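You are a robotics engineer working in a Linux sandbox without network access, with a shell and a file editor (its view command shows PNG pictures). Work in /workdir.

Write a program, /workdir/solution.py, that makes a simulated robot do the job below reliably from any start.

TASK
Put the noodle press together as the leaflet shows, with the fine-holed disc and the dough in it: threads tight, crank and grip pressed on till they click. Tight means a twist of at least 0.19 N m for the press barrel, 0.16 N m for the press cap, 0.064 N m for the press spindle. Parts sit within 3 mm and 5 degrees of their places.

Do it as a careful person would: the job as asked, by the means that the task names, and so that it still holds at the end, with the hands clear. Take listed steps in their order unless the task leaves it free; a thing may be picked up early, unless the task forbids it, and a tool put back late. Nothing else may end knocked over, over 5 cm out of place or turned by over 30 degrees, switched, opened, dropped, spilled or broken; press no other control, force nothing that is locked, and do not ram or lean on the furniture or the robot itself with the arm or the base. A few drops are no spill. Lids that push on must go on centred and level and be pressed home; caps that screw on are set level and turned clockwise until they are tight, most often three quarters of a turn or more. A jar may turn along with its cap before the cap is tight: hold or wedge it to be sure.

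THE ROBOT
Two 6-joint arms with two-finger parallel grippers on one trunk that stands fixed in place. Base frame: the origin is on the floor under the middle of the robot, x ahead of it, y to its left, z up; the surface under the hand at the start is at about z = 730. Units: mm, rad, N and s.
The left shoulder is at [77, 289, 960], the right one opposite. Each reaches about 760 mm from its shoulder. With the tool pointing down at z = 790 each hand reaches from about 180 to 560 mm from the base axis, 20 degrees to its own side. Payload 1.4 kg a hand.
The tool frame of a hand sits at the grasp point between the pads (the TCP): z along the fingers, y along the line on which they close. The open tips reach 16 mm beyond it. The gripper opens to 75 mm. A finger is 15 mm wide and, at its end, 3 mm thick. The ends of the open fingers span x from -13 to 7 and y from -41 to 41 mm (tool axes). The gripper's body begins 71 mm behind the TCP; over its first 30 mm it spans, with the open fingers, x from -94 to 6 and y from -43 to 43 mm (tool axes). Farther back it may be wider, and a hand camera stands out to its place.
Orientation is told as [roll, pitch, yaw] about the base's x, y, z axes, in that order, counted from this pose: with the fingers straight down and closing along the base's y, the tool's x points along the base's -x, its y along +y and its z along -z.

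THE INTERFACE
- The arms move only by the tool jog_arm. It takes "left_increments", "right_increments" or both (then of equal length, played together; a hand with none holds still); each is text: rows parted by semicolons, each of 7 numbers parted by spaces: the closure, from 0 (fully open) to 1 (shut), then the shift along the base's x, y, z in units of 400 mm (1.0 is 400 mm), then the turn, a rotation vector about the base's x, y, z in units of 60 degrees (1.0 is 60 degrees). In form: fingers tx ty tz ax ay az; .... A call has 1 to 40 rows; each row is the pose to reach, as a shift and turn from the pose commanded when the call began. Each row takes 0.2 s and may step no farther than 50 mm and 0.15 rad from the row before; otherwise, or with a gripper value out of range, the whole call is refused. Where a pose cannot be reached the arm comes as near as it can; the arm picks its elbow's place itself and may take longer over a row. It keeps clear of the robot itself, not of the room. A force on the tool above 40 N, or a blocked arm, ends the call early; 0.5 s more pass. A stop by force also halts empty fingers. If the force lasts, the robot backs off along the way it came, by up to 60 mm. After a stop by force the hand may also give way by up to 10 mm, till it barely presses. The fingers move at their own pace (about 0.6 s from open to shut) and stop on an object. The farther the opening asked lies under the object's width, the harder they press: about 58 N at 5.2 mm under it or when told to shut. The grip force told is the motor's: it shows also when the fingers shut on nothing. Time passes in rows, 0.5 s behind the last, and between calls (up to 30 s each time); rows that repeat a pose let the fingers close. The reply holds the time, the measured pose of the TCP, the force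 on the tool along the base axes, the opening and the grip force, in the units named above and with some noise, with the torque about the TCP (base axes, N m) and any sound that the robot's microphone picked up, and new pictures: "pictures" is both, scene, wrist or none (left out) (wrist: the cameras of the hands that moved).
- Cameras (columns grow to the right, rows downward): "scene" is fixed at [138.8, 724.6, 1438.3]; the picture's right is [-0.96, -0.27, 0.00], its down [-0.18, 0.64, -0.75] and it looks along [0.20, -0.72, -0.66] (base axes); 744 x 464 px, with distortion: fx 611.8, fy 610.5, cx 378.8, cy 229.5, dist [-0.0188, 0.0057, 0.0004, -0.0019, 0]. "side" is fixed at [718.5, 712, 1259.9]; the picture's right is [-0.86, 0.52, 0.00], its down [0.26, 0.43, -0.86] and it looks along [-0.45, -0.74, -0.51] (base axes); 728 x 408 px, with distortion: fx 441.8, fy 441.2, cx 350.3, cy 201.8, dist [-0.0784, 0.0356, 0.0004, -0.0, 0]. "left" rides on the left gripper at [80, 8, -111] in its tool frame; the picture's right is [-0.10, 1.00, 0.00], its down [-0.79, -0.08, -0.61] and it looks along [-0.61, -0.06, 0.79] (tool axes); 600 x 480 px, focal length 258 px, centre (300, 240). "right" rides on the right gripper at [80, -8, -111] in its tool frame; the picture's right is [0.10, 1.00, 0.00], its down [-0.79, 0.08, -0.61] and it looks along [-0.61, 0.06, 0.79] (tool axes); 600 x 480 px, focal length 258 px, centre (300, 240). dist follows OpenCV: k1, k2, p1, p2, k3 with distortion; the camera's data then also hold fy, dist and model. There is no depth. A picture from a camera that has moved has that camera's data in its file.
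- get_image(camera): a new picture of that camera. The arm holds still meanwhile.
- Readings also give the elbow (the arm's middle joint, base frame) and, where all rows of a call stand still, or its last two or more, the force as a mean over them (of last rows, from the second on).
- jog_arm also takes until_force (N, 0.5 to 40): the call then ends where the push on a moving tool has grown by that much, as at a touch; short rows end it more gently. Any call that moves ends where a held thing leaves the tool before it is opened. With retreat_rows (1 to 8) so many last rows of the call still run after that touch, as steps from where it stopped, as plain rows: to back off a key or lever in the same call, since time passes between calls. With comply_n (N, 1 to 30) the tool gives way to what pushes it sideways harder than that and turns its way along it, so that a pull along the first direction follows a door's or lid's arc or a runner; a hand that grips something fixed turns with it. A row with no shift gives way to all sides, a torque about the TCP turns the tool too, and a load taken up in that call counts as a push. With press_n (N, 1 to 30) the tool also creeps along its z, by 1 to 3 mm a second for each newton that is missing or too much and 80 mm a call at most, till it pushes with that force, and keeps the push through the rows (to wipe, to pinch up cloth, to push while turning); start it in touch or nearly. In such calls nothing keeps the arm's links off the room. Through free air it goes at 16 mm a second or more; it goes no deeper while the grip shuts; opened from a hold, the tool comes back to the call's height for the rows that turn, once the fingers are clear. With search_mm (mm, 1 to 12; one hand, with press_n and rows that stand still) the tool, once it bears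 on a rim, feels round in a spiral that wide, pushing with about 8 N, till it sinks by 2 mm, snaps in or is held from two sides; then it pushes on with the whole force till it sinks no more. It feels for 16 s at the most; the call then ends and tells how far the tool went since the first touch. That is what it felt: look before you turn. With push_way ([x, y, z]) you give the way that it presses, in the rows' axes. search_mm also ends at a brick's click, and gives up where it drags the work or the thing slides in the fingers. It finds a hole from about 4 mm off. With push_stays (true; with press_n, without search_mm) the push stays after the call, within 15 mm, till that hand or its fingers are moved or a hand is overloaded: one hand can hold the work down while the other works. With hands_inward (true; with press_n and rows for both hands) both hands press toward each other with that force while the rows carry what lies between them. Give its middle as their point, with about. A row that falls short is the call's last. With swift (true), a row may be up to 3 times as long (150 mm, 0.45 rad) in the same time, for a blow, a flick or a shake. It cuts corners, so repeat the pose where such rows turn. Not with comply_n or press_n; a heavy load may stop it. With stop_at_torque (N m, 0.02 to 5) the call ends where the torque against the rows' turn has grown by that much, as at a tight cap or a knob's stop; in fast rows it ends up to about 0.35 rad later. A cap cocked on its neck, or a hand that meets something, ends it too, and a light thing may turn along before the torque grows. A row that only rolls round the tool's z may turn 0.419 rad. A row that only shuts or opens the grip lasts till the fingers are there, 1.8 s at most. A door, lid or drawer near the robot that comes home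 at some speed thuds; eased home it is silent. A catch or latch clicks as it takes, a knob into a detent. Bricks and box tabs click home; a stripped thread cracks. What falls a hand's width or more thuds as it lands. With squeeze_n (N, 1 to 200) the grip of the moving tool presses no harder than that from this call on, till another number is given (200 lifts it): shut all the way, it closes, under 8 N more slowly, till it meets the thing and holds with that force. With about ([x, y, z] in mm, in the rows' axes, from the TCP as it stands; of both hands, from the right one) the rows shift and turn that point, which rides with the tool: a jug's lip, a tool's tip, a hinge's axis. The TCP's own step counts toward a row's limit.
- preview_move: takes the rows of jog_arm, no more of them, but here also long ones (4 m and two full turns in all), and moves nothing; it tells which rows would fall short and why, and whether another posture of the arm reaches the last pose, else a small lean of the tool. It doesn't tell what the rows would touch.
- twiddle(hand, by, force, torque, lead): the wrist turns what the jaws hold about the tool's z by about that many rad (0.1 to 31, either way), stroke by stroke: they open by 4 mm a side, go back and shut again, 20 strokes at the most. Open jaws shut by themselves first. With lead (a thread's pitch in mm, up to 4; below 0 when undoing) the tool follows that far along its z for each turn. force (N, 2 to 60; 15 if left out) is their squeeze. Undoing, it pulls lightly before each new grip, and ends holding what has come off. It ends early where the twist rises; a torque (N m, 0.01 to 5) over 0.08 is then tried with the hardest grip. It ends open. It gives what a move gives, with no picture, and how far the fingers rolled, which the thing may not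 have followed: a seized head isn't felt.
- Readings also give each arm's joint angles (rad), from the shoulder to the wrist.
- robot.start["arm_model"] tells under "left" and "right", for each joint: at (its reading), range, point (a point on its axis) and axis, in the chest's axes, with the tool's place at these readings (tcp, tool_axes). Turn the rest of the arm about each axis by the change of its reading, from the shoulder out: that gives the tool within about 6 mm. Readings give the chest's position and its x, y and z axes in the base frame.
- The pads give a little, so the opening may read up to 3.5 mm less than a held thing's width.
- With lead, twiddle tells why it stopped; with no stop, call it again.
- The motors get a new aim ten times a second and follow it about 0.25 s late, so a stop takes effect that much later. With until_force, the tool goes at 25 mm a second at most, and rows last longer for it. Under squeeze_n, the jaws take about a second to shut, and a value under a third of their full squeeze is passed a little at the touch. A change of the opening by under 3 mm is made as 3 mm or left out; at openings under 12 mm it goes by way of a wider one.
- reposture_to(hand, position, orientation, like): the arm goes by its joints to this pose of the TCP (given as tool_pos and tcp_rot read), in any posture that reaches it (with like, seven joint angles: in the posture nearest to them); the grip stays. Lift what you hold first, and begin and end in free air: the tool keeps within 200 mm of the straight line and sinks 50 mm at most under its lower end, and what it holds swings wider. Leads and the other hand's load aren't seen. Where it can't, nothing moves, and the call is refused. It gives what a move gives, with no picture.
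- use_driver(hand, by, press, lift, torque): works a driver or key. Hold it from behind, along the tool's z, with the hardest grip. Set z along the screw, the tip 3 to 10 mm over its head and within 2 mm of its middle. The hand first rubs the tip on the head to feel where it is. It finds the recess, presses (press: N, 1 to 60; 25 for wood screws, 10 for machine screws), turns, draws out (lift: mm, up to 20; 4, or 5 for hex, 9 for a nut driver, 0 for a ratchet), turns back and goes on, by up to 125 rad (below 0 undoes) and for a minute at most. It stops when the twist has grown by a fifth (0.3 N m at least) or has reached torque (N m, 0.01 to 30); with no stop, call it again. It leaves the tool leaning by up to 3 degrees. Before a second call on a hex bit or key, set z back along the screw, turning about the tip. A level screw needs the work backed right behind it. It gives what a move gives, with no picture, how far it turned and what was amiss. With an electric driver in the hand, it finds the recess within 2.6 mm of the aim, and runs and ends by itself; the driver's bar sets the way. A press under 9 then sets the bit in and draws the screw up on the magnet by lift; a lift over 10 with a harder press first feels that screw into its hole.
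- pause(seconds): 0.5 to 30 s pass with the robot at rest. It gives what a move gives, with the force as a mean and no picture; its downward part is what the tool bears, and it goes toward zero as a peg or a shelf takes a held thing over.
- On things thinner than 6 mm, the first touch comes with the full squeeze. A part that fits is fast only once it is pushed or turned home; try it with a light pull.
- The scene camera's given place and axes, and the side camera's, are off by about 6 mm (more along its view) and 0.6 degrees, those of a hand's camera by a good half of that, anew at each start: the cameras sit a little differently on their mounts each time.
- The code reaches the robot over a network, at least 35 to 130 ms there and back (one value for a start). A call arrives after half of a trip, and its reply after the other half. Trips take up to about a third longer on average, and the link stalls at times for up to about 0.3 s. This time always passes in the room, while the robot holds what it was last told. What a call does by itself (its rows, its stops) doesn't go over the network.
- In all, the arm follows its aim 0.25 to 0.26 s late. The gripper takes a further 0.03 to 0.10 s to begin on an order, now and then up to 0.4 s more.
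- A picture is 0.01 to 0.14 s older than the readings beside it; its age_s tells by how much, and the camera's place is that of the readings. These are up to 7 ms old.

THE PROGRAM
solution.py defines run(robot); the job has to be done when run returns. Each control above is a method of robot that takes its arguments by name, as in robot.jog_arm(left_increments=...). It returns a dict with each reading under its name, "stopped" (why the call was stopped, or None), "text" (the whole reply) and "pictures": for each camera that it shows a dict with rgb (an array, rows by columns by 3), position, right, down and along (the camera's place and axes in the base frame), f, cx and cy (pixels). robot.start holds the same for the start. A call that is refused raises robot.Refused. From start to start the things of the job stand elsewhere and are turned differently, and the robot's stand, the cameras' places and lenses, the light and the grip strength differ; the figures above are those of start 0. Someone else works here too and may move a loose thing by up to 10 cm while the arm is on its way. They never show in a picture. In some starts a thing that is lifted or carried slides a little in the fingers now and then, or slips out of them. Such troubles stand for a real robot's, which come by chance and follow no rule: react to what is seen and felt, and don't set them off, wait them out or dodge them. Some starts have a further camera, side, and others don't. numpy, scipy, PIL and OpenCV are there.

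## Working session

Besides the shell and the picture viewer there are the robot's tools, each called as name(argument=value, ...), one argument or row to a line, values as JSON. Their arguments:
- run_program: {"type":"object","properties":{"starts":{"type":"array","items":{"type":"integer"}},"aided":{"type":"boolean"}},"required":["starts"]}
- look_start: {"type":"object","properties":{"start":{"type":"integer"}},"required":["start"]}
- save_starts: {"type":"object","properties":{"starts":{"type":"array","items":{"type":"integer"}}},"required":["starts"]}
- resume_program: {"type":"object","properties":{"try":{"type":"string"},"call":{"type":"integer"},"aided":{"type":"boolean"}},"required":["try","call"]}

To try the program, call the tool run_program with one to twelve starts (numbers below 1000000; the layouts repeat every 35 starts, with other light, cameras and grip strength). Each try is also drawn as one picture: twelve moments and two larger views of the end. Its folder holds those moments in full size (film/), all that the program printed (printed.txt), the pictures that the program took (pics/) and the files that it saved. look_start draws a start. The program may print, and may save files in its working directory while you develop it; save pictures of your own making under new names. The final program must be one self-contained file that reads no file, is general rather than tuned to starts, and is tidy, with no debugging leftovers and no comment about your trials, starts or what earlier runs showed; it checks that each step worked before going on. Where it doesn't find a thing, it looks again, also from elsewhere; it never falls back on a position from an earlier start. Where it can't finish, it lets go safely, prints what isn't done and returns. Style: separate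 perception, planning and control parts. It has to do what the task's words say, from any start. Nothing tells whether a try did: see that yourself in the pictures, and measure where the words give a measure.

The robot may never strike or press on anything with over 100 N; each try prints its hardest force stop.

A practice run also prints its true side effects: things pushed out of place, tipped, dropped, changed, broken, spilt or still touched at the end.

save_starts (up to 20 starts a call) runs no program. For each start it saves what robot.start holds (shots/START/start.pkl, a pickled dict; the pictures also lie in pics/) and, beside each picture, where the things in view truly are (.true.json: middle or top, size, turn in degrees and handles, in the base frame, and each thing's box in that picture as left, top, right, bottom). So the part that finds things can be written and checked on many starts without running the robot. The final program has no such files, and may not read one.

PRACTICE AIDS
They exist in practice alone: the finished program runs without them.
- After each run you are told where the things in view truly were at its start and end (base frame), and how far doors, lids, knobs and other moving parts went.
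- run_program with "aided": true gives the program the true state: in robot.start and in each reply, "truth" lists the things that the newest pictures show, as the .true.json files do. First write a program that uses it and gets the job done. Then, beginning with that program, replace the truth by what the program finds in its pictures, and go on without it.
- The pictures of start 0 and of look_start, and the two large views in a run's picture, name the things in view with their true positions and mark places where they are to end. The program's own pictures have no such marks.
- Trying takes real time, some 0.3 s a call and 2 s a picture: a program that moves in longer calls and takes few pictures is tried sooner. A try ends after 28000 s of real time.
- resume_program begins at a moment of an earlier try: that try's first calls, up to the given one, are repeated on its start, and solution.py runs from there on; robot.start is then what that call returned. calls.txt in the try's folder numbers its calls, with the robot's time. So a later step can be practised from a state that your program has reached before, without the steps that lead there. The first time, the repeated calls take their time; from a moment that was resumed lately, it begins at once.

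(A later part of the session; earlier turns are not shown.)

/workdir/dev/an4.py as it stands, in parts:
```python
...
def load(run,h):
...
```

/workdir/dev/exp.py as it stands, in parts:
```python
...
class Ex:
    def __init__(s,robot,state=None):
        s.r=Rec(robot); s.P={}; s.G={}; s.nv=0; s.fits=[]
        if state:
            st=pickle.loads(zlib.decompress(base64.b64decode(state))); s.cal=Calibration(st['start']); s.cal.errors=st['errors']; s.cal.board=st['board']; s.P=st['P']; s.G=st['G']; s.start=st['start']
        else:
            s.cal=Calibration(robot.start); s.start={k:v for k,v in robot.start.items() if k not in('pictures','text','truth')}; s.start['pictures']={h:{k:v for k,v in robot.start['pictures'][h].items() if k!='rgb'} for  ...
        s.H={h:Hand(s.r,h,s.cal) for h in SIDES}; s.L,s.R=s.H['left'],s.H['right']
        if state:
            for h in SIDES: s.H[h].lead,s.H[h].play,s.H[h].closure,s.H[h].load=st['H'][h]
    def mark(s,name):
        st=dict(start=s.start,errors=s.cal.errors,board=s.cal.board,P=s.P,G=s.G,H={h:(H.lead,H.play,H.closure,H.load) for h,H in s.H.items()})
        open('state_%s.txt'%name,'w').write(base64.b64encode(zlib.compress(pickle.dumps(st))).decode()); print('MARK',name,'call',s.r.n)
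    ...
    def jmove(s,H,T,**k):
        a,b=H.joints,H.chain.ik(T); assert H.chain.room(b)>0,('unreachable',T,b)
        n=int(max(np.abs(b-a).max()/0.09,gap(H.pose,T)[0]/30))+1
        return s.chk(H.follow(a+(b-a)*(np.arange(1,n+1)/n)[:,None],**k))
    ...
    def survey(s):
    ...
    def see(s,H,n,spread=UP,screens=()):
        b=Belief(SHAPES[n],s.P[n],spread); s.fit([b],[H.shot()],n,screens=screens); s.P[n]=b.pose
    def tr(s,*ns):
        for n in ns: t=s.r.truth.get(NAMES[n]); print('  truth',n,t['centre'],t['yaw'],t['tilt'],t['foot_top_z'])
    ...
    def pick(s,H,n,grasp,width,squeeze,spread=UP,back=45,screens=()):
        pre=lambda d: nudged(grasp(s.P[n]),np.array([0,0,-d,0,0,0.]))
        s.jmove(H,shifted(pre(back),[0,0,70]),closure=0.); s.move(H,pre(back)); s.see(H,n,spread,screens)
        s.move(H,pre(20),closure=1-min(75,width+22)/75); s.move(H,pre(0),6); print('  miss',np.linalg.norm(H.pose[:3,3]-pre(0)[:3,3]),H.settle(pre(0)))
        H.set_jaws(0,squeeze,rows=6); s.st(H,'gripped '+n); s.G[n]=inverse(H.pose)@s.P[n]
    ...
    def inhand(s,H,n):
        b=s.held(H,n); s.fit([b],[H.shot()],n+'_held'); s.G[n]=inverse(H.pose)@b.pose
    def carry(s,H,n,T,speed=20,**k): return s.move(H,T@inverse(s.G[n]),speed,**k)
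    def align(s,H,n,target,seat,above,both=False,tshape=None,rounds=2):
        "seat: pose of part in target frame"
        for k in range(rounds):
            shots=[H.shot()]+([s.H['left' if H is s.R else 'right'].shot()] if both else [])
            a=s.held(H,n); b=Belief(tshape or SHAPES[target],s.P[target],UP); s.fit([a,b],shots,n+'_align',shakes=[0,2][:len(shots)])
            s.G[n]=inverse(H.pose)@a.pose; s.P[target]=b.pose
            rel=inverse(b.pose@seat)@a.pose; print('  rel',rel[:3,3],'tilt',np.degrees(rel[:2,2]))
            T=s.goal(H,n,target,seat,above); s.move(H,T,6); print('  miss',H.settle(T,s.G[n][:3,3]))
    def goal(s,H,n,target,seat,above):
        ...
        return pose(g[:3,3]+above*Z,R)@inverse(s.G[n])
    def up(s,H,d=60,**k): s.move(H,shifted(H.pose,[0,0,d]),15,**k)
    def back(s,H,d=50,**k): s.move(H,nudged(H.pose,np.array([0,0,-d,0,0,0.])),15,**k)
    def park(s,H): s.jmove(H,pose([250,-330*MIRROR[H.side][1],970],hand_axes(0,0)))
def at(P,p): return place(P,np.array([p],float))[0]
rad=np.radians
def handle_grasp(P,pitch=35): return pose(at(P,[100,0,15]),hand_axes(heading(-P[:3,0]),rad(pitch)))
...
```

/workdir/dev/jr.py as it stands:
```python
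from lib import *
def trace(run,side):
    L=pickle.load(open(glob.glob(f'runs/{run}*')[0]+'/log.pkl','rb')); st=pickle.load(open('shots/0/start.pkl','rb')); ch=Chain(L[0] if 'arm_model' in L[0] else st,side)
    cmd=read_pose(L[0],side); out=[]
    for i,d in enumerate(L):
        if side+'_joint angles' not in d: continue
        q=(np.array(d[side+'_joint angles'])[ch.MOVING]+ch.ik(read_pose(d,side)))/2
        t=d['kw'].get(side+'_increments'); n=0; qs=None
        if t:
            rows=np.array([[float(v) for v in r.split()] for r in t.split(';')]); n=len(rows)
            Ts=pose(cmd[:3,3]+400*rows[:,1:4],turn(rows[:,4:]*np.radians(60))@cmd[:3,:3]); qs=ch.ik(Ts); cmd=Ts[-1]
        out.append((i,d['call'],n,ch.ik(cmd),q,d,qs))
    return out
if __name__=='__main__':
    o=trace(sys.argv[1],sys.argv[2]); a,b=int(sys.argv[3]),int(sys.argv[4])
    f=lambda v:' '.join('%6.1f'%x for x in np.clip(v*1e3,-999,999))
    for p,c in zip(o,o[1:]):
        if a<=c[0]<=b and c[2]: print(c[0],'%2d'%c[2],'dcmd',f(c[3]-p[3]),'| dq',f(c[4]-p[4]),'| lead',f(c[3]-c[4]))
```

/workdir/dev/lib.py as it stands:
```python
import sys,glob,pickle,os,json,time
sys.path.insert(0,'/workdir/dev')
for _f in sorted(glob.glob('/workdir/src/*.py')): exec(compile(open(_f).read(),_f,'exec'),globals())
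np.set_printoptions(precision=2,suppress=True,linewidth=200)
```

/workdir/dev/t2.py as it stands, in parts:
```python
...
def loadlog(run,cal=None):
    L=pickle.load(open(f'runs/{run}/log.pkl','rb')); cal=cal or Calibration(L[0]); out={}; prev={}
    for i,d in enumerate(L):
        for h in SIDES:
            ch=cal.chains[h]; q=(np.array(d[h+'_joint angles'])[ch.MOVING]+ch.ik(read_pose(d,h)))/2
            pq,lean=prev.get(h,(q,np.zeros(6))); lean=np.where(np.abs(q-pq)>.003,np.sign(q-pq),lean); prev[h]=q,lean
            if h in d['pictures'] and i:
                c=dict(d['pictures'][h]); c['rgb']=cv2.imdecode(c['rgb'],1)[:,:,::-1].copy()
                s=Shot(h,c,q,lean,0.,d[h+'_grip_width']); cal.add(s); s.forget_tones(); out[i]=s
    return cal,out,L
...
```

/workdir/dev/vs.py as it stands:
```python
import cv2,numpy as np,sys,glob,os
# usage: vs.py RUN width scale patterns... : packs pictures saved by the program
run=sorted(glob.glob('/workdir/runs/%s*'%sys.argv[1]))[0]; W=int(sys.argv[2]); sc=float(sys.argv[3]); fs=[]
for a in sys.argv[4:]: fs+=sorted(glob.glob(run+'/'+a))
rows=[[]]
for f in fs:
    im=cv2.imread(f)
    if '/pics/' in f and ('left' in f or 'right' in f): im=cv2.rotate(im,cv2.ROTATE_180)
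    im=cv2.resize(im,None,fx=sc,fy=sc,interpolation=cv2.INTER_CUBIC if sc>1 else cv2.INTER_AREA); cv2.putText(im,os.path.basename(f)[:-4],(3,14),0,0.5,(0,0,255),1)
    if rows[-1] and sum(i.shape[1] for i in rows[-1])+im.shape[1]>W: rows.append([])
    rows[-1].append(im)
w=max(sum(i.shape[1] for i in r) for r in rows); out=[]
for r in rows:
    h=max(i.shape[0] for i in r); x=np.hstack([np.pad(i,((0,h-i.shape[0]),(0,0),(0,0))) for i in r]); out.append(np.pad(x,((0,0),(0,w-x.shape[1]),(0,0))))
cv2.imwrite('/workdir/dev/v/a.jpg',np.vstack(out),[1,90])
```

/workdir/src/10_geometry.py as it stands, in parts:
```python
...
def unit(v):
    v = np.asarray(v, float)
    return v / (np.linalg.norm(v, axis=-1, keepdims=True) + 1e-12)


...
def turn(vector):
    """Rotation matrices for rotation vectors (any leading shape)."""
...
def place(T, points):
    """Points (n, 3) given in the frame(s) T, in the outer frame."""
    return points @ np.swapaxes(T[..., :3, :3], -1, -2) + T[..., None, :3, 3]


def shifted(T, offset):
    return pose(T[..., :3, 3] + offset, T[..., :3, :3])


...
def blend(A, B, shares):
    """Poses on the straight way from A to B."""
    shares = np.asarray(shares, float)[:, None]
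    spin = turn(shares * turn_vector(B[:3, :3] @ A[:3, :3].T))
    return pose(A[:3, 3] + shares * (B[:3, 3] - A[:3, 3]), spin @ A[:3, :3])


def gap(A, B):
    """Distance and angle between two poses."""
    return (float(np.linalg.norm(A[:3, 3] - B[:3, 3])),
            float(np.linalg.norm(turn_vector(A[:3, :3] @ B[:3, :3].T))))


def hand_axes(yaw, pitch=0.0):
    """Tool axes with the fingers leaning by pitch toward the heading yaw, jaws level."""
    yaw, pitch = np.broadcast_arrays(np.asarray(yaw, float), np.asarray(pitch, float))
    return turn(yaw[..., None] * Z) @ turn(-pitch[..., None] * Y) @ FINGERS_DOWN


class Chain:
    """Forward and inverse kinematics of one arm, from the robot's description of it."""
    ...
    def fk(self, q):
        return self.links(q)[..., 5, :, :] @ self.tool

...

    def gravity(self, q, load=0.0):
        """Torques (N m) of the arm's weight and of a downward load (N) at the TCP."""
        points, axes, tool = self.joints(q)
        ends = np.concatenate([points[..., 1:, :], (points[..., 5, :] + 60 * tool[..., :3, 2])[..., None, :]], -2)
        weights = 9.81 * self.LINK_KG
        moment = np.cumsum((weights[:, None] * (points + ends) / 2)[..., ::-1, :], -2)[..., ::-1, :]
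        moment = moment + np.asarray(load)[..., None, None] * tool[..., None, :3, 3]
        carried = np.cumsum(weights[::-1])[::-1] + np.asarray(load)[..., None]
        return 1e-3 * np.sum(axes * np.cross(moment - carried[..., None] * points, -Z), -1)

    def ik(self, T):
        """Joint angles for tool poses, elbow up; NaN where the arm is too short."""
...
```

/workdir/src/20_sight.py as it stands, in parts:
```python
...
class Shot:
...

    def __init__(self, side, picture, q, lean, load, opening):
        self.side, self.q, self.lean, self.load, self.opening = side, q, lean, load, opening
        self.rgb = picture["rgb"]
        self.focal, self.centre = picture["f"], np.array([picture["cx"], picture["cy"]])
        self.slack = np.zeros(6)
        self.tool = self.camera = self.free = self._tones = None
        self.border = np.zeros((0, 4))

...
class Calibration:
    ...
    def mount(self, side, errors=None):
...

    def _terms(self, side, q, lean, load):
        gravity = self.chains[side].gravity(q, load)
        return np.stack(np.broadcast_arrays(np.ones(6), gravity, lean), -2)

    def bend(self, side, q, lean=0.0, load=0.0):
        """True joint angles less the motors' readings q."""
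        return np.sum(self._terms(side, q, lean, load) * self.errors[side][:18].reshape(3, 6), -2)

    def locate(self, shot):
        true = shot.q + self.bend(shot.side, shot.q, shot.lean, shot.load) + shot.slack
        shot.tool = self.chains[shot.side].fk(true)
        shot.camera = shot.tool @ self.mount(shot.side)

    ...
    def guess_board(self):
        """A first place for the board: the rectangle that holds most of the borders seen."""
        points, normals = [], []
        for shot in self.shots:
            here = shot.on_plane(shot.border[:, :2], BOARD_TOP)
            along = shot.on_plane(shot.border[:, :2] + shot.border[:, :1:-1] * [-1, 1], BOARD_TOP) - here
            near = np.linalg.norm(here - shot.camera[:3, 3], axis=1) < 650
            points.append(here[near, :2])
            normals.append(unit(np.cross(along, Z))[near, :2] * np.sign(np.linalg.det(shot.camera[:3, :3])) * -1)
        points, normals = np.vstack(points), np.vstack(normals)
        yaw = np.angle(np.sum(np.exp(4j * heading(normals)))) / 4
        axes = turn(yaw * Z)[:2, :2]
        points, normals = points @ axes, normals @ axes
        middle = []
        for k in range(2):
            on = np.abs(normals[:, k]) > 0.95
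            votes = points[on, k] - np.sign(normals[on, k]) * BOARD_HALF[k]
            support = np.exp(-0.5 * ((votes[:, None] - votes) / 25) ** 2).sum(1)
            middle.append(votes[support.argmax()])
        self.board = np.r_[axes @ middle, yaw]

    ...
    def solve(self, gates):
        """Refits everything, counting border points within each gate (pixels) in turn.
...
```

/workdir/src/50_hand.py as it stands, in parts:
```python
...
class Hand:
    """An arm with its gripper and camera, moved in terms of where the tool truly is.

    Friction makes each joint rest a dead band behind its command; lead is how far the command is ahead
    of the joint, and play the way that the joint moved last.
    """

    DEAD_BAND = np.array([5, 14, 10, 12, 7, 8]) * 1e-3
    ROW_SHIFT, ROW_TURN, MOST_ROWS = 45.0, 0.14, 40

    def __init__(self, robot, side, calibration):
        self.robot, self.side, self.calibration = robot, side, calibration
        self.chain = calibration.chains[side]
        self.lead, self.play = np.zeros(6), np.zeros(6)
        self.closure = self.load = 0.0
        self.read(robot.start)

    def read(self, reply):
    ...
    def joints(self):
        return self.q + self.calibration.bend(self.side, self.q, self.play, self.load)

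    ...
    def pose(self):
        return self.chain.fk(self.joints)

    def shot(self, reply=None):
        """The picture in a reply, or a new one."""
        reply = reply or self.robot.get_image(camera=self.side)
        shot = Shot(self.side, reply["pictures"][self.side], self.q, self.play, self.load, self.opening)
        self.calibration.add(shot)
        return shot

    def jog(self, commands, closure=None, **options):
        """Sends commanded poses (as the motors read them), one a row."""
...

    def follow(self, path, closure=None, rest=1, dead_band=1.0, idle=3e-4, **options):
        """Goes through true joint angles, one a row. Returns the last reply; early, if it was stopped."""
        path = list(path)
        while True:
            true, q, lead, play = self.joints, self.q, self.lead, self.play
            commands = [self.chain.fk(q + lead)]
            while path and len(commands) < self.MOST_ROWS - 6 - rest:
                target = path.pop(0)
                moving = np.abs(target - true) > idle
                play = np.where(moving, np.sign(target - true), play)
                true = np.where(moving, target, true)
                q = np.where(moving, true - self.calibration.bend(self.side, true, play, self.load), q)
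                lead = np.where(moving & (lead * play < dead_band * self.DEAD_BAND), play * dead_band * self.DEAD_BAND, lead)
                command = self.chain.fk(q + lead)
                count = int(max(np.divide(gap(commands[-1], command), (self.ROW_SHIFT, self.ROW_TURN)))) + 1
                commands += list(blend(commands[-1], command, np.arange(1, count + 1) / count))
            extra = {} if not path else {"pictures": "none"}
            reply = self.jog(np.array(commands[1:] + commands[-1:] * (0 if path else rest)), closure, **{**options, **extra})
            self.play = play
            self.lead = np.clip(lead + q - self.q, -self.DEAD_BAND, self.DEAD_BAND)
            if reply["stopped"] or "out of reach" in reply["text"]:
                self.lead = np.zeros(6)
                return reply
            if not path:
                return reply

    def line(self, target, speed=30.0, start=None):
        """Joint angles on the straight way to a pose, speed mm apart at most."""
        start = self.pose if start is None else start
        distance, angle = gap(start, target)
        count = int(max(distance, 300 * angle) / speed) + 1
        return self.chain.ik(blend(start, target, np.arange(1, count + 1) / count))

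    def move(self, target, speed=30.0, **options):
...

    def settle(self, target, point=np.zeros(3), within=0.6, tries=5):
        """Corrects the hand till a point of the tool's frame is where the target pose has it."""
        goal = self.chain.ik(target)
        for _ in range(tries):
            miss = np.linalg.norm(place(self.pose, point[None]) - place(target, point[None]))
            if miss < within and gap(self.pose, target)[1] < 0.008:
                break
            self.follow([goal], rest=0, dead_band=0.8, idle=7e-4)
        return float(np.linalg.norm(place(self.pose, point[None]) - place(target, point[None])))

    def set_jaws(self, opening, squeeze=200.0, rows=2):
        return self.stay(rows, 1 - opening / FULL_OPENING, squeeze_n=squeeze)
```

run_program(
  starts=[0],
)

```text
start 0: the program ran to its end; ended at 223 s after 139 calls; force stops 0; side effects: none; picture: runs/009_start0/film.png
truly, at the start (base frame, mm): fine-holed disc middle [279.0, 185.0, 753.0], turned -90.0 degrees; dough roll middle [495.0, 226.0, 783.0], turned -161.0 degrees; press piston middle [384.0, 268.0, 754.0], turned 86.0 degrees; press barrel middle [290.0, 0.0, 767.0], turned 54.0 degrees; press cap middle [209.0, -92.0, 757.0], turned 25.0 degrees; press spindle middle [459.0, -360.0, 801.0], turned -90.0 degrees; press crank middle [349.0, -365.0, 764.0], turned -90.0 degrees; wooden crank grip middle [472.0, -31.0, 753.0], turned 129.0 degrees; star disc middle [279.0, 100.0, 753.0], turned -90.0 degrees; blue parts board middle [369.0, -70.0, 753.0], turned -90.0 degrees; press ring middle [409.0, -40.0, 751.0], turned -90.0 degrees; ribbon disc middle [279.0, 270.0, 753.0], turned -90.0 degrees; noodle press leaflet middle [701.0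, 155.0, 863.0], turned -88.0 degrees
truly, at the end (base frame, mm): fine-holed disc middle [279.0, 185.0, 753.0], turned -90.0 degrees; dough roll middle [495.0, 226.0, 783.0], turned -161.0 degrees; press piston middle [384.0, 268.0, 754.0], turned 86.0 degrees; press barrel middle [290.0, 0.0, 767.0], turned 54.0 degrees; press cap middle [209.0, -92.0, 757.0], turned 25.0 degrees; press spindle middle [459.0, -360.0, 801.0], turned -90.0 degrees; press crank middle [349.0, -365.0, 764.0], turned -90.0 degrees; wooden crank grip middle [472.0, -31.0, 753.0], turned 129.0 degrees; press ring middle [409.0, -40.0, 751.0], turned -90.0 degrees; blue parts board middle [369.0, -70.0, 753.0], turned -90.0 degrees; ribbon disc middle [279.0, 270.0, 753.0], turned -90.0 degrees; noodle press leaflet middle [701.0, 155.0, 863.0], turned -88.0 degrees; star disc middle [279.0, 100.0, 753.0], turned -90.0 degrees
0 3 [1.68 0.81 0.75 1.07] [-1.5  -0.05 -1.26  0.1 ] step [ 0.02 -0.12 -5.05]
0 3 [1.68 1.17 0.32 0.15] [-3.13  0.69 -0.03  0.03] step [ 0.42 -0.21 -4.9 ]
0 3 [1.76 0.69 0.33 0.63] [-2.93  0.72  0.69 -1.27] step [ 0.73  0.34 -3.55]
0 4 [2.63 1.39 1.31 0.46] [-4.62  2.49  0.97  0.55] step [ 0.2   0.04 -5.76]
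0 4 [1.88 1.37 0.94 0.19] [-2.99  0.16 -0.61  0.56] step [ 0.03 -0.55 -4.72]
0 4 [1.02 0.75 0.99 0.34] [-1.63 -0.7  -0.49 -1.39] step [ 0.59 -0.37 -4.34]
0 2 [1.57 1.34 0.05 0.72] [-2.8   0.85  0.65 -0.32] step [-0.82 -0.38 -4.69]
0 2 [0.77 0.26 0.9  0.53] [-1.66 -0.27 -0.34  0.23] step [-0.54 -0.07 -5.12]
0 2 [0.36 2.06 1.14 1.24] [-1.85 -1.11  1.44  0.34] step [-0.8  -0.41 -6.13]
1 3 [0.57 0.52 0.45 0.52] [-0.05  0.39  0.16  0.2 ] step [-0.49 -0.13 -5.09]
1 3 [0.56 0.5  0.98 0.6 ] [ 0.12 -0.57  0.31  0.69] step [-0.13 -0.02 -5.7 ]
1 3 [0.64 1.   0.05 0.48] [ 0.39 -0.09 -0.39  0.23] step [ 0.25  0.22 -4.91]
1 4 [0.61 1.09 0.6  0.15] [-0.47  0.08  0.47 -0.67] step [-0.79 -0.36 -4.74]
1 4 [0.53 0.6  0.19 0.68] [-0.56  0.13  0.15  0.92] step [-0.26 -0.49 -5.91]
1 4 [1.08 0.95 0.34 0.48] [ 0.39 -0.72 -0.32  0.41] step [-0.36 -0.26 -4.91]
1 2 [0.88 0.09 0.86 0.44] [-0.8   0.46  0.23  0.13] step [-0.24 -0.07 -4.85]
1 2 [0.25 1.16 0.1  0.29] [-0.98  0.36  0.34 -0.81] step [-0.75  0.11 -3.72]
1 2 [0.5  0.46 0.27 0.15] [-0.59 -0.19  0.39  0.29] step [ 0.01  0.2  -4.29]
2 3 [0.8  0.59 0.71 1.32] [-0.33 -0.5   1.43 -0.1 ] step [-0.76 -0.11 -4.14]
2 3 [0.97 0.13 0.76 0.71] [ 1.6  -0.19 -0.4  -1.86] step [ 0.14  0.33 -3.33]
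2 3 [0.69 1.16 1.14 0.67] [ 0.2  -0.03 -0.31 -0.51] step [-0.19  0.07 -3.54]
2 4 [0.6  1.46 0.45 1.27] [ 0.12  0.42 -0.55 -2.44] step [ 1.19  0.84 -1.81]
2 4 [0.56 0.72 0.33 0.09] [-0.23  0.8   0.41 -0.36] step [-0.02  0.12 -4.2 ]
2 4 [0.25 2.01 1.15 0.32] [-1.    1.59  0.75 -0.27] step [-0.31  0.66 -4.32]
2 2 [2.35 0.59 1.37 0.28] [ 3.43 -1.06 -1.99 -2.56] step [ 0.01 -0.38 -3.15]
2 2 [1.32 0.64 0.7  0.18] [-0.9   2.29  0.59 -0.57] step [-0.59 -0.4  -4.33]
2 2 [1.71 1.11 1.18 1.14] [ 2.32  1.17 -0.63  0.3 ] step [-2.62  0.39 -7.12]
```

```bash
cd /workdir && cat > dev/kp.py <<'EOF'
from jr import *
st=pickle.load(open('shots/0/start.pkl','rb'))
for run,side in(('008','right'),('007','left')):
    ch=Chain(st,side); o=trace(run,side); T=[];Ld=[]
    for i,c,n,cmd,q,d,qs in o[3:]:
        P,A,tool=ch.joints(q); F=np.array(d[side+'_ft_force']); M=np.array(d[side+'_wrist_torque'])
        T.append(np.cross(A,tool[:3,3]-P)@F*1e-3+A@M); Ld.append(cmd-q)
    T=np.array(T);Ld=np.array(Ld)
    for j in range(6):
        a=np.polyfit(Ld[:,j],T[:,j],1); print(run,j,a,np.std(T[:,j]-np.polyval(a,Ld[:,j])))
EOF
python3 dev/kp.py
```

```text
008 0 [-18.74   0.01] 0.2259742956746472
008 1 [15.78  0.05] 0.2878280448909231
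008 2 [-64.62  -0.2 ] 0.5844962354952465
008 3 [41.63 -0.01] 0.4857031203867276
008 4 [ 2.94 -0.01] 0.08593002752111782
008 5 [-3.49 -0.  ] 0.0346045878446815
007 0 [-41.26  -0.05] 0.2652751774544046
007 1 [-36.8   -0.23] 0.943926428333552
007 2 [-56.61  -0.21] 0.7685756965655818
007 3 [-11.13  -0.12] 0.7552436018909616
007 4 [-5.2  -0.02] 0.10764343823313748
007 5 [-2.18  0.  ] 0.056814274775604086
```

```bash
cd /workdir && python3 - <<'EOF'
s=open('src/50_hand.py').read()
i=s.index('    def follow('); j=s.index('    def line(')
s=s[:i]+'''    def follow(self, path, closure=None, rest=0, touch=False, **options):
        """Goes through true joint angles, one a row. Returns the last reply; early, if it was stopped.

        With touch, what the joints fall short by counts as pressing on something and not as sag.
        """
        path = list(path)
        while True:
            true, q, lead, play, run = self.joints, self.q, self.lead, self.play, np.zeros(6)
            commands = [self.chain.fk(q + lead)]
            while path and len(commands) < self.MOST_ROWS - 6 - rest:
                target = path.pop(0)
                moving = np.abs(target - true) > self.IDLE
                way = np.where(moving, np.sign(target - true), play)
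                run = np.where(way == play, run, 0) + moving * np.abs(target - true)
                true, play = np.where(moving, target, true), way
                q = np.where(moving, true - self.calibration.bend(self.side, true, play), q)
                lead = np.where(moving, play * self.DEAD_BAND, lead)
                command = self.chain.fk(q + lead)
                count = int(max(np.divide(gap(commands[-1], command), (self.ROW_SHIFT, self.ROW_TURN)))) + 1
                commands += list(blend(commands[-1], command, np.arange(1, count + 1) / count))
            extra = {} if not path else {"pictures": "none"}
            reply = self.jog(np.array(commands[1:] + commands[-1:] * (0 if path else rest)), closure, **{**options, **extra})
            self.play, self.lead = play, lead + q - self.q
            if not touch:
                self.lead = np.where(run > 0.008, lead, np.clip(self.lead, -1.4 * self.DEAD_BAND, 1.4 * self.DEAD_BAND))
            if reply["stopped"] or "out of reach" in reply["text"]:
                self.lead = np.zeros(6)
                return reply
            if not path:
                return reply

'''+s[j:]
i=s.index('    def settle('); j=s.index('    def set_jaws(')
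s=s[:i]+'''    def settle(self, target, point=np.zeros(3), within=0.5, tries=8):
        """Brings a point of the tool's frame exactly to where the target pose has it, from above.

        Small steps stick and slip, so every joint takes a short run-up each time.
        """
        goal = self.chain.ik(target)
        travel = goal - self.chain.ik(shifted(target, 9 * Z))
        way = np.where(travel < 0, -1.0, 1.0)
        run = way * np.maximum(np.abs(travel), self.RUN_UP)
        for attempt in range(tries):
            self.follow([(self.joints + goal - run) / 2] * (gap(self.pose, target)[0] > 15) + [goal - run] * 2
                        + [goal - run * share for share in (2 / 3, 1 / 3, 0)])
            miss = (place(self.pose, point[None]) - place(target, point[None]))[0]
            if np.hypot(miss[0], miss[1]) < within * (1 + 0.1 * attempt) and abs(miss[2]) < 3 * within:
                break
        return miss

'''+s[j:]
s=s.replace("DEAD_BAND = np.array([5, 14, 10, 12, 7, 8]) * 1e-3","DEAD_BAND = np.array([5, 15.5, 9.5, 12, 7.5, 8.5]) * 1e-3\n    IDLE, RUN_UP = 7e-4, 0.018")
s=s.replace("self.closure = self.load = 0.0","self.closure = 0.0").replace("self.q, self.play, self.load)","self.q, self.play)").replace("self.play, self.load, self.opening","self.play, self.opening")
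open('src/50_hand.py','w').write(s)
s=open('src/20_sight.py').read()
s=s.replace("q, lean, load, opening):","q, lean, opening):").replace("self.side, self.q, self.lean, self.load, self.opening = side, q, lean, load, opening","self.side, self.q, self.lean, self.opening = side, q, lean, opening")
s=s.replace("def _terms(self, side, q, lean, load):","def _terms(self, side, q, lean):").replace("gravity(q, load)","gravity(q)").replace("q, lean=0.0, load=0.0):","q, lean=0.0):").replace("(side, q, lean, load)","(side, q, lean)").replace("shot.lean, shot.load)","shot.lean)")
s=s.replace("unit(np.cross(along, Z))[near, :2] * np.sign(np.linalg.det(shot.camera[:3, :3])) * -1","unit(np.cross(Z, along))[near, :2]")
open('src/20_sight.py','w').write(s)
s=open('src/10_geometry.py').read()
s=s.replace('''    def gravity(self, q, load=0.0):
        """Torques (N m) of the arm's weight and of a downward load (N) at the TCP."""''','''    def torques(self, q, force, point):
        """The joints' torques (N m) from a force that acts at a point."""
        points, axes, _ = self.joints(q)
        return 1e-3 * np.cross(axes, point - points) @ force

    def gravity(self, q):
        """The joints' torques (N m) from the arm's own weight."""''')
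s=s.replace("        moment = moment + np.asarray(load)[..., None, None] * tool[..., None, :3, 3]\n","").replace("[::-1] + np.asarray(load)[..., None]","[::-1]")
open('src/10_geometry.py','w').write(s)
s=open('dev/t2.py').read(); open('dev/t2.py','w').write(s.replace("lean,0.,d[","lean,d["))
s=open('dev/exp.py').read()
s=s.replace("s.H[h].lead,s.H[h].play,s.H[h].closure,s.H[h].load=st['H'][h]","s.H[h].lead,s.H[h].play,s.H[h].closure=st['H'][h][:3]").replace("H.closure,H.load)","H.closure)")
s=s.replace("s.move(H,pre(0),6); print('  miss',np.linalg.norm(H.pose[:3,3]-pre(0)[:3,3]),H.settle(pre(0)))","s.move(H,pre(0),6); print('  miss',H.pose[:3,3]-pre(0)[:3,3])")
s=s.replace("s.move(H,T,6); print('  miss',H.settle(T,s.G[n][:3,3]))","n0=s.r.n; print('  miss',H.settle(T,s.G[n][:3,3]),s.r.n-n0)")
s=s.replace("    def up(s","""    def watch(s,H,P,az,pitch=20,d=70):
        R=hand_axes(az,rad(pitch)); cam=s.cal.mount(H.side); v=R@unit(np.array([0,0,8.])-cam[:3,3]+[14,0,20])
        s.jmove(H,pose(P-v*(140+d)-R@cam[:3,3],R),closure=0.)
    def up(s""")
open('dev/exp.py','w').write(s)
EOF
cat > dev/x4.py <<'EOF'
STATE=None
def script(e):
    L,R=e.L,e.R
    e.survey(); e.mark('surveyed')
    # stiffness
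    out=[]
    for p,yaw,pit in(([380,-230,758],14,0),([380,-230,758],100,0),([400,-230,755],14,30)):
        T=pose(p,hand_axes(rad(yaw),rad(pit))); e.jmove(R,shifted(T,[0,0,40]),closure=1.); e.move(R,shifted(T,[0,0,10]),8); c=R.q+R.lead; C=R.chain.fk(c)
        for d in list(range(6,42,5))+list(range(36,0,-10)):
            k=R.chain.ik(shifted(C,[0,0,-d])); R.lead=c-R.q; R.jog(R.chain.fk(np.array([k]*3))); c=k; out.append((c,R.q.copy(),np.array(R.reply.get('right_mean force',R.force)),R.torque.copy()))
            print(d,R.pose[:3,3],out[-1][2],R.torque,(c-R.q)*1e3,R.reply['stopped'])
            if R.force[2]>28 or R.reply['stopped']: break
        R.lead=c-R.q; e.up(R,60)
    pickle.dump(out,open('fr.pkl','wb')); e.park(R)
    e.pick(L,'ring',lambda P:shifted(handle_grasp(P),[0,0,3]),19,200); e.up(L,25); e.up(L,5); e.inhand(L,'ring')
    T=pose([350,-180,742],turn(rad(90)*Z)); e.carry(L,'ring',shifted(T,[0,0,25])); e.carry(L,'ring',shifted(T,[0,0,8]),6); e.st(L)
    e.carry(L,'ring',shifted(T,[0,0,-5]),5); e.st(L,'down'); L.set_jaws(45); e.st(L,'open'); e.P['ring']=T; e.back(L); e.see(L,'ring'); e.up(L,80); e.tr('ring'); e.mark('ring')
    e.pick(L,'disc',lambda P: pose(at(P,[0,0,1])-11*hand_axes(rad(-45),rad(20))[:,2],hand_axes(rad(-45),rad(20))),49,15); e.up(L,80); e.inhand(L,'disc')
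    T=pose(e.P['ring'][:3,3]+[0,0,35],turn(rad(-15)*Z)@e.P['disc'][:3,:3]); e.carry(L,'disc',shifted(T,[0,0,60])); e.carry(L,'disc',T,10)
    e.watch(R,at(e.P['ring'],[0,0,22]),rad(45),20,90)
    seat=pose([0,0,19]); e.align(L,'disc','ring',seat,8,both=True); e.mark('discover')
    e.align(L,'disc','ring',seat,4,both=True); e.st(L)
    r=L.set_jaws(62); R.shot(); e.tr('disc','ring'); e.back(L,40); L.shot(); e.tr('disc','ring'); e.up(L,80); e.mark('disc')
EOF
python3 dev/build.py dev/debug.py dev/exp.py dev/x4.py
```

```text
(no output)
```

run_program(
  starts=[0],
  aided=true,
)

```text
start 0: the program ran to its end; ended at 195 s after 131 calls; force stops 1, the hardest at 40 N; side effects: none; picture: runs/010_start0/film.png
truly, at the start (base frame, mm): fine-holed disc middle [279.0, 185.0, 753.0], turned -90.0 degrees; dough roll middle [495.0, 226.0, 783.0], turned -161.0 degrees; press piston middle [384.0, 268.0, 754.0], turned 86.0 degrees; press barrel middle [290.0, 0.0, 767.0], turned 54.0 degrees; press cap middle [209.0, -92.0, 757.0], turned 25.0 degrees; press spindle middle [459.0, -360.0, 801.0], turned -90.0 degrees; press crank middle [349.0, -365.0, 764.0], turned -90.0 degrees; wooden crank grip middle [472.0, -31.0, 753.0], turned 129.0 degrees; star disc middle [279.0, 100.0, 753.0], turned -90.0 degrees; blue parts board middle [369.0, -70.0, 753.0], turned -90.0 degrees; press ring middle [409.0, -40.0, 751.0], turned -90.0 degrees; ribbon disc middle [279.0, 270.0, 753.0], turned -90.0 degrees; noodle press leaflet middle [701.0, 155.0, 863.0], turned -88.0 degrees
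truly, at the end (base frame, mm): fine-holed disc middle [368.0, -172.0, 756.0], turned -100.0 degrees; dough roll middle [495.0, 226.0, 783.0], turned -161.0 degrees; press piston middle [384.0, 268.0, 754.0], turned 86.0 degrees; press barrel middle [312.0, -12.0, 767.0], turned -29.0 degrees; press cap middle [209.0, -92.0, 757.0], turned 25.0 degrees; press spindle middle [459.0, -360.0, 801.0], turned -90.0 degrees; press crank middle [349.0, -365.0, 764.0], turned -90.0 degrees; wooden crank grip middle [472.0, -31.0, 753.0], turned 129.0 degrees; press ring middle [363.0, -124.0, 751.0], turned -89.0 degrees; blue parts board middle [369.0, -70.0, 753.0], turned -90.0 degrees; star disc middle [279.0, 100.0, 753.0], turned -90.0 degrees; ribbon disc middle [279.0, 270.0, 753.0], turned -90.0 degrees
.18]
  st 70  left pos [350.24 -80.99 768.65] F [ 0.3  0.  -1.3] T [ 0.16  0.   -0.02] w 18.0 gf 57.9
  st 71 down left pos [351.85 -81.6  759.63] F [-0.9  0.8  0.9] T [0.13 0.06 0.03] w 18.0 gf 57.8
  st 72 open left pos [356.56 -87.23 762.66] F [0.5 0.4 0.6] T [0.06 0.02 0.04] w 45.0 gf 0.0
  fit 3 ring step [-1.33 -2.25 -1.56] [0.19 0.1  0.17] match 0.83 seen 1.00 doubt [1.24 0.25 0.49]
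  truth ring [363.0, -124.0, 751.0] -89.0 0 [742.0, 761.0]
MARK ring call 75
  fit 4 disc step [4.05 4.96 0.74] [-0.14 -0.02  0.7 ] match 0.95 seen 1.00 doubt [0.59 0.56 0.76]
  miss [ 0.48 -0.29  0.14]
  st 81 gripped disc left pos [274.66 180.15 764.09] F [-1.3  0.   0.5] T [0.02 0.03 0.01] w 47.2 gf 14.4
  fit 5 disc_held step [-0.44  0.31  0.61] [ 0.25  0.68 -0.09] match 0.90 seen 0.64 doubt [0.72 0.29 1.3 ]
  STOP 86 None ['right hand out of reach, approached as far as the arm can: row 3 (row 3: the arm would meet the other arm; short by 7.0 mm and 0.035 rad)']
  fit 6 disc_align step [ 1.62  0.12 -2.31] [ 0.2   0.67 -0.06] match 0.74 seen 0.80 doubt [0.35 0.28 0.64]
  fit 6 disc_align step [4.49 3.01 1.87] [ 0.37 -0.24 -0.37] match 0.77 seen 0.72 doubt [0.25 0.16 0.32]
  rel [-4.98 -2.71 18.1 ] tilt [0.17 0.37]
  miss [9.18 5.86 7.75] 8
  fit 7 disc_align step [ 0.18 -0.   -0.35] [ 0.05  0.22 -0.02] match 0.78 seen 0.75 doubt [0.38 0.25 0.67]
  fit 7 disc_align step [ 2.89 -4.12  1.48] [ 0.15 -0.04  0.59] match 0.82 seen 0.75 doubt [0.3  0.16 0.37]
  rel [ 3.3  -4.65 14.62] tilt [ 0.32 -0.54]
  miss [10.06  0.96 15.84] 8
MARK discover call 106
  fit 8 disc_align step [-0.08 -0.12 -0.02] [-0.07  0.21  0.03] match 0.75 seen 0.65 doubt [0.46 0.27 0.82]
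  fit 8 disc_align step [-1.6   3.14 -0.49] [ 0.1  -0.08 -0.32] match 0.80 seen 0.83 doubt [0.29 0.14 0.33]
  rel [  2.63 -12.74  24.52] tilt [1.34 0.37]
  miss [12.07  3.78 18.99] 8
  fit 9 disc_align step [-0.35  0.02  0.62] [ 0.01 -0.31  0.  ] match 0.75 seen 0.65 doubt [0.54 0.26 0.98]
  fit 9 disc_align step [-0.26 -0.31  0.56] [0.07 0.07 0.05] match 0.80 seen 0.82 doubt [0.3  0.14 0.34]
  rel [  3.54 -11.72  22.16] tilt [1.33 0.39]
  miss [11.74  3.79 17.65] 8
  st 126  left pos [ 363.33 -173.02  794.85] F [ 2.7 -2.3 -0.5] T [ 0.02 -0.01 -0.05] w 47.2 gf 13.7
  truth disc [368.0, -172.0, 756.0] -100.0 31 [737.0, 774.0]
  truth ring [363.0, -124.0, 751.0] -89.0 0 [742.0, 761.0]
  truth disc [368.0, -172.0, 756.0] -100.0 31 [737.0, 774.0]
  truth ring [363.0, -124.0, 751.0] -89.0 0 [742.0, 761.0]
MARK disc call 131
```

```bash
cd /workdir && head -36 runs/010_start0/printed.txt | cut -c1-150; grep -c "out of reach" runs/010_start0/texts.txt; grep "out of reach" runs/010_start0/texts.txt | sed -n 2,4p; ls runs/010_start0/film
```

```text
{'left': 1124, 'right': 1109} [357.64 -71.78  -0.01]
MARK surveyed call 19
6 [ 378.92 -231.4   761.84] [0.22 0.4  1.61] [0.   0.03 0.08] [ -1.85  15.13   9.62 -11.25  -9.09   3.26] None
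11 [ 379.49 -231.27  759.31] [1.1  0.09 5.41] [-0.07  0.08  0.04] [ -1.92  21.63  11.07 -17.21  -9.07   3.69] None
16 [ 379.49 -231.27  759.16] [-0.13  0.03  7.54] [-0.03  0.07  0.05] [ -1.92  34.41  12.97 -31.9   -9.07   3.69] None
21 [ 379.63 -231.31  758.66] [-0.28  0.3  10.5 ] [-0.11  0.06  0.01] [ -1.73  46.16  14.95 -45.63  -9.06   3.88] None
26 [ 379.44 -231.35  758.15] [-1.43 -0.19 12.82] [-0.05  0.04  0.07] [ -1.63  58.24  16.04 -59.78  -9.1    2.97] None
31 [ 379.36 -231.33  757.93] [-2.44 -0.12 15.47] [-0.08  0.06  0.03] [ -1.74  72.05  15.74 -72.79  -9.1    2.87] None
36 [ 379.24 -231.78  757.43] [-3.26 -0.19 18.63] [-0.11  0.06  0.05] [ -0.48  83.79  17.27 -88.06  -9.09   3.13] None
41 [ 379.4  -231.34  756.99] [-4.07 -0.68 21.95] [-0.1   0.07  0.06] [  -1.69   96.46   17.86 -100.82   -9.1     2.92] None
36 [ 379.33 -231.78  757.38] [-3.11  0.12 17.27] [-0.1   0.12 -0.01] [ -0.43  83.38  17.76 -88.15  -9.09   3.18] None
26 [ 379.69 -231.54  758.18] [-1.28  0.13 13.23] [-0.09  0.07  0.04] [ -0.64  57.34  17.78 -61.12  -8.6    2.97] None
16 [ 379.32 -231.6   759.02] [0.06 0.78 7.53] [-0.07  0.06  0.03] [ -0.25  32.79  14.69 -34.5   -7.58   3.36] None
6 [ 379.44 -231.68  759.75] [1.6  1.06 2.26] [-0.05  0.06  0.03] [ 0.04  8.6  10.74 -5.86 -7.57  3.65] None
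6 [ 378.73 -229.21  761.49] [0.59 0.15 1.3 ] [-0.02  0.07 -0.03] [  4.11  17.87   8.99 -14.13  -1.84  -3.04] None
11 [ 379.24 -228.98  759.33] [-0.81 -0.39  5.21] [-0.02  0.1  -0.04] [  3.89  26.16  10.43 -21.87  -2.03  -3.29] None
16 [ 379.47 -228.9   759.18] [-1.86 -0.41  8.47] [-0.04  0.04  0.01] [  3.74  39.86  13.6  -38.81  -2.34  -3.4 ] None
21 [ 379.44 -228.96  758.63] [-2.83  0.06 11.99] [-0.02  0.04 -0.03] [  3.89  52.83  15.76 -54.95  -2.34  -3.25] None
26 [ 379.17 -229.4   758.05] [-3.49  0.33 15.95] [-0.02  0.07 -0.01] [  2.32  66.19  15.8  -69.71  -7.29  -3.25] None
31 [ 379.54 -229.67  757.88] [-5.4  -0.56 18.41] [0.15 0.09 0.05] [  1.47  80.08  17.58 -85.32 -11.28  -4.01] None
36 [ 379.71 -230.32  757.33] [-6.66 -0.03 23.45] [0.19 0.04 0.06] [  0.17  93.57  17.11 -98.39 -17.93  -4.74] None
41 [ 379.25 -230.29  756.71] [-7.79  0.24 27.29] [ 0.19  0.12 -0.02] [  -3.06  105.46   19.19 -116.38  -23.24   -7.86] None
36 [ 379.43 -230.22  757.21] [-6.24  0.35 23.14] [0.19 0.07 0.07] [  -3.06   91.17   19.24 -101.13  -23.24   -7.86] None
26 [ 379.42 -230.16  758.23] [-3.93  1.14 16.3 ] [0.12 0.03 0.02] [ -3.25  63.24  18.02 -71.47 -23.24  -8.05] None
16 [ 379.17 -230.19  758.65] [-1.89  0.95 10.04] [-0.02  0.02 -0.01] [ -3.42  33.76  15.94 -41.42 -23.25  -8.22] None
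6 [ 379.77 -229.95  760.02] [0.82 1.06 3.24] [-0.04  0.   -0.01] [ -3.47   8.13  12.66 -10.   -23.25  -8.27] None
6 [ 399.11 -231.85  760.07] [-1.91 -0.05  6.1 ] [-0.01  0.15 -0.02] [ -3.37  25.95   9.83 -18.74   0.71  -7.77] None
11 [ 399.47 -231.81  759.58] [-3.39 -0.38 10.46] [-0.05  0.13  0.  ] [ -3.31  43.28  10.16 -33.88   0.51  -8.17] None
16 [ 399.86 -231.8   758.91] [-5.95 -0.8  15.52] [-0.02  0.22 -0.05] [ -2.79  60.08  10.11 -48.17   1.33  -7.76] None
21 [ 400.77 -231.7   758.59] [-9.18 -1.54 21.65] [-0.08  0.26 -0.01] [ -2.69  77.31  11.63 -63.92   1.18  -7.27] None
26 [ 401.14 -231.65  757.84] [-11.32  -1.93  27.31] [-0.13  0.3  -0.03] [ -2.41  94.19  11.11 -78.28   1.61  -7.47] None
31 [ 401.68 -230.62  760.17] [-15.66  -2.98  33.21] [-0.05  0.05  0.  ] [  -4.26  121.43   16.05 -110.99    3.17   -7.34] stopped in row 3 (right hand
  fit 1 ring step [-5.72 -2.03 -2.06] [0.23 0.06 0.01] match 0.86 seen 1.00 doubt [1.32 0.26 0.5 ]
  miss [ 2.85 -1.44  1.46]
  st 65 gripped ring left pos [399.88   1.81 758.9 ] F [-1.6  2.2  1.7] T [-0.1   0.02 -0.06] w 18.0 gf 58.0
  fit 2 ring_held step [-0.13 -0.74 -1.02] [ 0.06 -0.02 -0.01] match 0.89 seen 0.31 doubt [0.65 0.26 1.18]
33
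left hand out of reach, approached as far as the arm can: row 3 (row 3: the arm would meet the other arm; short by 23.0 mm and 0.035 rad)
left hand out of reach, approached as far as the arm can: row 1 (row 1: the arm would meet the other arm; short by 19.0 mm and 0.017 rad)
left hand out of reach, approached as far as the arm can: row 1 (row 1: the arm would meet the other arm; short by 20.0 mm and 0.017 rad)
00_0s.png
01_19s.png
02_34s.png
03_52s.png
04_67s.png
05_84s.png
06_96s.png
07_117s.png
08_131s.png
09_157s.png
10_175s.png
11_195s.png
```

```bash
cd /workdir && cat > dev/kp.py <<'EOF'
from jr import *
st=pickle.load(open('shots/0/start.pkl','rb')); ch=Chain(st,'right')
o=pickle.load(open('runs/010_start0/fr.pkl','rb'))
for part in (o[:12],o[12:24],o[24:29]):
    T=[];Ld=[]
    for cmd,q,F,M in part:
        P,A,tool=ch.joints(q); T.append(np.cross(A,tool[:3,3]-P)@F*1e-3+A@M); Ld.append(cmd-q)
    T=np.array(T);Ld=np.array(Ld)
    print([ (np.polyfit(Ld[:,j],T[:,j],1).round(2).tolist() if np.ptp(Ld[:,j])>.015 else None) for j in range(6)])
o=trace('010','left'); L=pickle.load(open('runs/010_start0/log.pkl','rb'))
print(L[86]['text'][-900:])
for i in (86,92,100,126): print(L[i]['left_tool_pos'],L[i]['left_tcp_rot'],L[i]['right_tool_pos'],L[i]['right_tcp_rot'])
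print([l for l in L[57]['text'].split('\n') if 'stop' in l],[ (i,d['stopped']) for i,d in enumerate(L) if d.get('stopped')])
EOF
python3 dev/kp.py; python3 dev/vs.py 010 1500 1 'film/10*.png' 'v08*'
```

```text
[None, [-57.76, -0.35], None, [-20.99, -0.37], None, None]
[None, [-65.5, 0.02], None, [-17.59, -0.3], [-0.47, 0.25], None]
[None, [-75.13, 0.5], None, [-7.38, -0.19], None, None]
orce: [0.6, 0.1, 1.0]
left_wrist_torque: [0.04, -0.02, -0.02]
left_grip_width: 47.2
left_gripper_force: 14.4
left_joint angles: [1.023, 1.182, 0.0, 0.737, 0.801, 1.578, -0.016]
left_elbow: [198.2, 75.1, 1059.9]
right_tool_pos: [288.6, -304.6, 932.9]
right_tcp_rot: [0.047, -0.115, 0.175]
right_ft_force: [-0.9, -1.3, 2.1]
right_wrist_torque: [-0.01, 0.09, -0.01]
right_grip_width: 74.8
right_gripper_force: 0.1
right_joint angles: [-0.031, -0.08, 0.0, 2.077, 1.04, 1.501, -0.204]
right_elbow: [59.1, -299.9, 1223.2]
right hand out of reach, approached as far as the arm can: row 3 (row 3: the arm would meet the other arm; short by 7.0 mm and 0.035 rad)
right joints allow a turn about the tool's z of: [2.443, -0.698]
the left forearm leant on something, up to 4 N
chest position: [0.0, 0.1, 959.9]
chest axes: [[1.0, 0.0, 0.0], [0.0, 1.0, 0.0], [0.0, 0.0, 1.0]]
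stops so far: 1, the hardest at 40 N
[360.5, -188.7, 796.5] [0.014, -0.422, -1.04] [288.6, -304.6, 932.9] [0.047, -0.115, 0.175]
[366.1, -178.7, 794.0] [0.003, -0.421, -1.04] [289.3, -304.3, 932.5] [0.046, -0.119, 0.176]
[371.8, -180.2, 803.7] [0.007, -0.447, -1.047] [289.1, -304.1, 932.2] [0.047, -0.117, 0.178]
[370.2, -178.8, 801.6] [0.005, -0.438, -1.047] [288.9, -303.4, 931.2] [0.047, -0.115, 0.179]
['stops so far: 1, the hardest at 40 N', 'stopped in row 3 (right hand): the force on the tool passed its limit at 40 N (the readings are from after the stop); the commanded pose is now the measured one'] [(57, 'stopped in row 3 (right hand): the force on the tool passed its limit at 40 N (the readings are from after the stop); the commanded pose is now the measured one')]
```

View /workdir/dev/v/a.jpg

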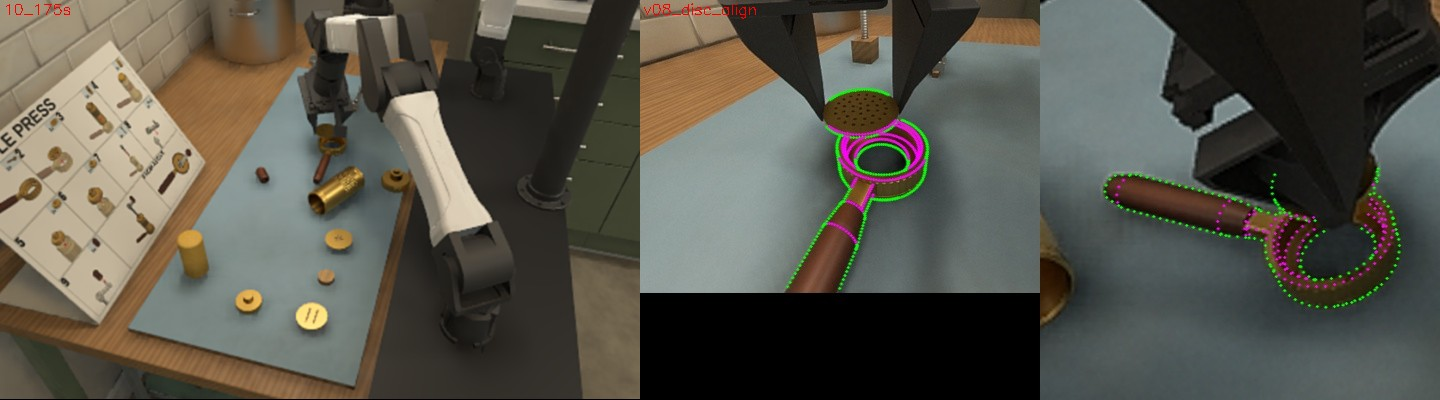

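```bash
cd /workdir && cat > dev/kp.py <<'EOF'
from jr import *
st=pickle.load(open('shots/0/start.pkl','rb')); ch=Chain(st,'right')
o=pickle.load(open('runs/010_start0/fr.pkl','rb'))
for a,b in ((2,7),(14,19),(24,28)):
    dl=(o[b][0]-o[b][1])-(o[a][0]-o[a][1]); dF=o[b][2]-o[a][2]
    P,A,tool=ch.joints(o[b][1])
    for x in (-8,0,7):
        c=place(tool,np.array([[x,0,16.]]))[0]; J=np.cross(A,c-P)*1e-3
        F=np.linalg.solve(J[:3],-80*dl[:3]); print(x,dl*1e3,'F',F,'read',dF,'kp4',-J[3]@F/dl[3],'kp5',-J[4]@F/dl[4], 'by read',-J@dF/dl)
EOF
python3 dev/kp.py; python3 - <<'EOF'
import cv2,numpy as np,glob
ims=[cv2.resize(cv2.imread(f'/workdir/shots/{s}/pics/000_scene.png'),(490,306)) for s in (1,2,3,5,8,11,13,20,27,31,32,34)]
cv2.imwrite('/workdir/dev/v/a.jpg',np.vstack([np.hstack(ims[k:k+3]) for k in range(0,12,3)]))
EOF
```

```text
-8 [  0.23  62.05   4.89 -68.92  -0.04  -0.77] F [-6.32 -1.44 19.49] read [-3.94 -0.71 14.41] kp4 31.45905434350109 kp5 -1654.3853018774332 by read [ -232.74    61.97   127.86    20.32 -2206.13    22.24]
0 [  0.23  62.05   4.89 -68.92  -0.04  -0.77] F [-6.07 -1.39 19.8 ] read [-3.94 -0.71 14.41] kp4 32.945045262839606 kp5 -1673.4254531622873 by read [ -228.47    60.09   104.06    22.01 -2191.04    27.15]
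7 [  0.23  62.05   4.89 -68.92  -0.04  -0.77] F [-5.84 -1.34 20.09] read [-3.94 -0.71 14.41] kp4 34.283472390191974 kp5 -1690.807284966193 by read [ -224.73    58.45    83.23    23.48 -2177.83    31.45]
-8 [ -6.79  65.61   5.59 -77.57 -20.89  -4.46] F [-7.78 -0.35 21.73] read [-5.93  0.65 18.82] kp4 24.338763503803868 kp5 14.496735617465358 by read [105.16  72.98 155.48  17.47   7.13  42.17]
0 [ -6.79  65.61   5.59 -77.57 -20.89  -4.46] F [-7.8  -0.16 21.8 ] read [-5.93  0.65 18.82] kp4 24.609209415171435 kp5 21.31885911665678 by read [ 98.4   72.55 150.38  17.84  14.26  51.56]
7 [ -6.79  65.61   5.59 -77.57 -20.89  -4.46] F [-7.82 -0.   21.86] read [-5.93  0.65 18.82] kp4 24.847189344732485 kp5 27.335975602048737 by read [ 92.48  72.17 145.92  18.16  20.5   59.78]
-8 [  0.96  68.23   1.27 -59.53   0.9    0.29] F [-11.64  -2.58  22.31] read [-9.41 -1.88 21.21] kp4 6.294102837658986 kp5 104.05499295703848 by read [-13.01  81.35 684.96  -0.84 144.27 -89.99]
0 [  0.96  68.23   1.27 -59.53   0.9    0.29] F [-11.43  -2.54  22.76] read [-9.41 -1.88 21.21] kp4 8.066118437243716 kp5 100.35204567010359 by read [ -11.75   78.65  540.38    2.25  138.54 -110.12]
7 [  0.96  68.23   1.27 -59.53   0.9    0.29] F [-11.25  -2.5   23.16] read [-9.41 -1.88 21.21] kp4 9.647079733755685 kp5 97.02673642336511 by read [ -10.64   76.29  413.87    4.95  133.52 -127.74]
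```

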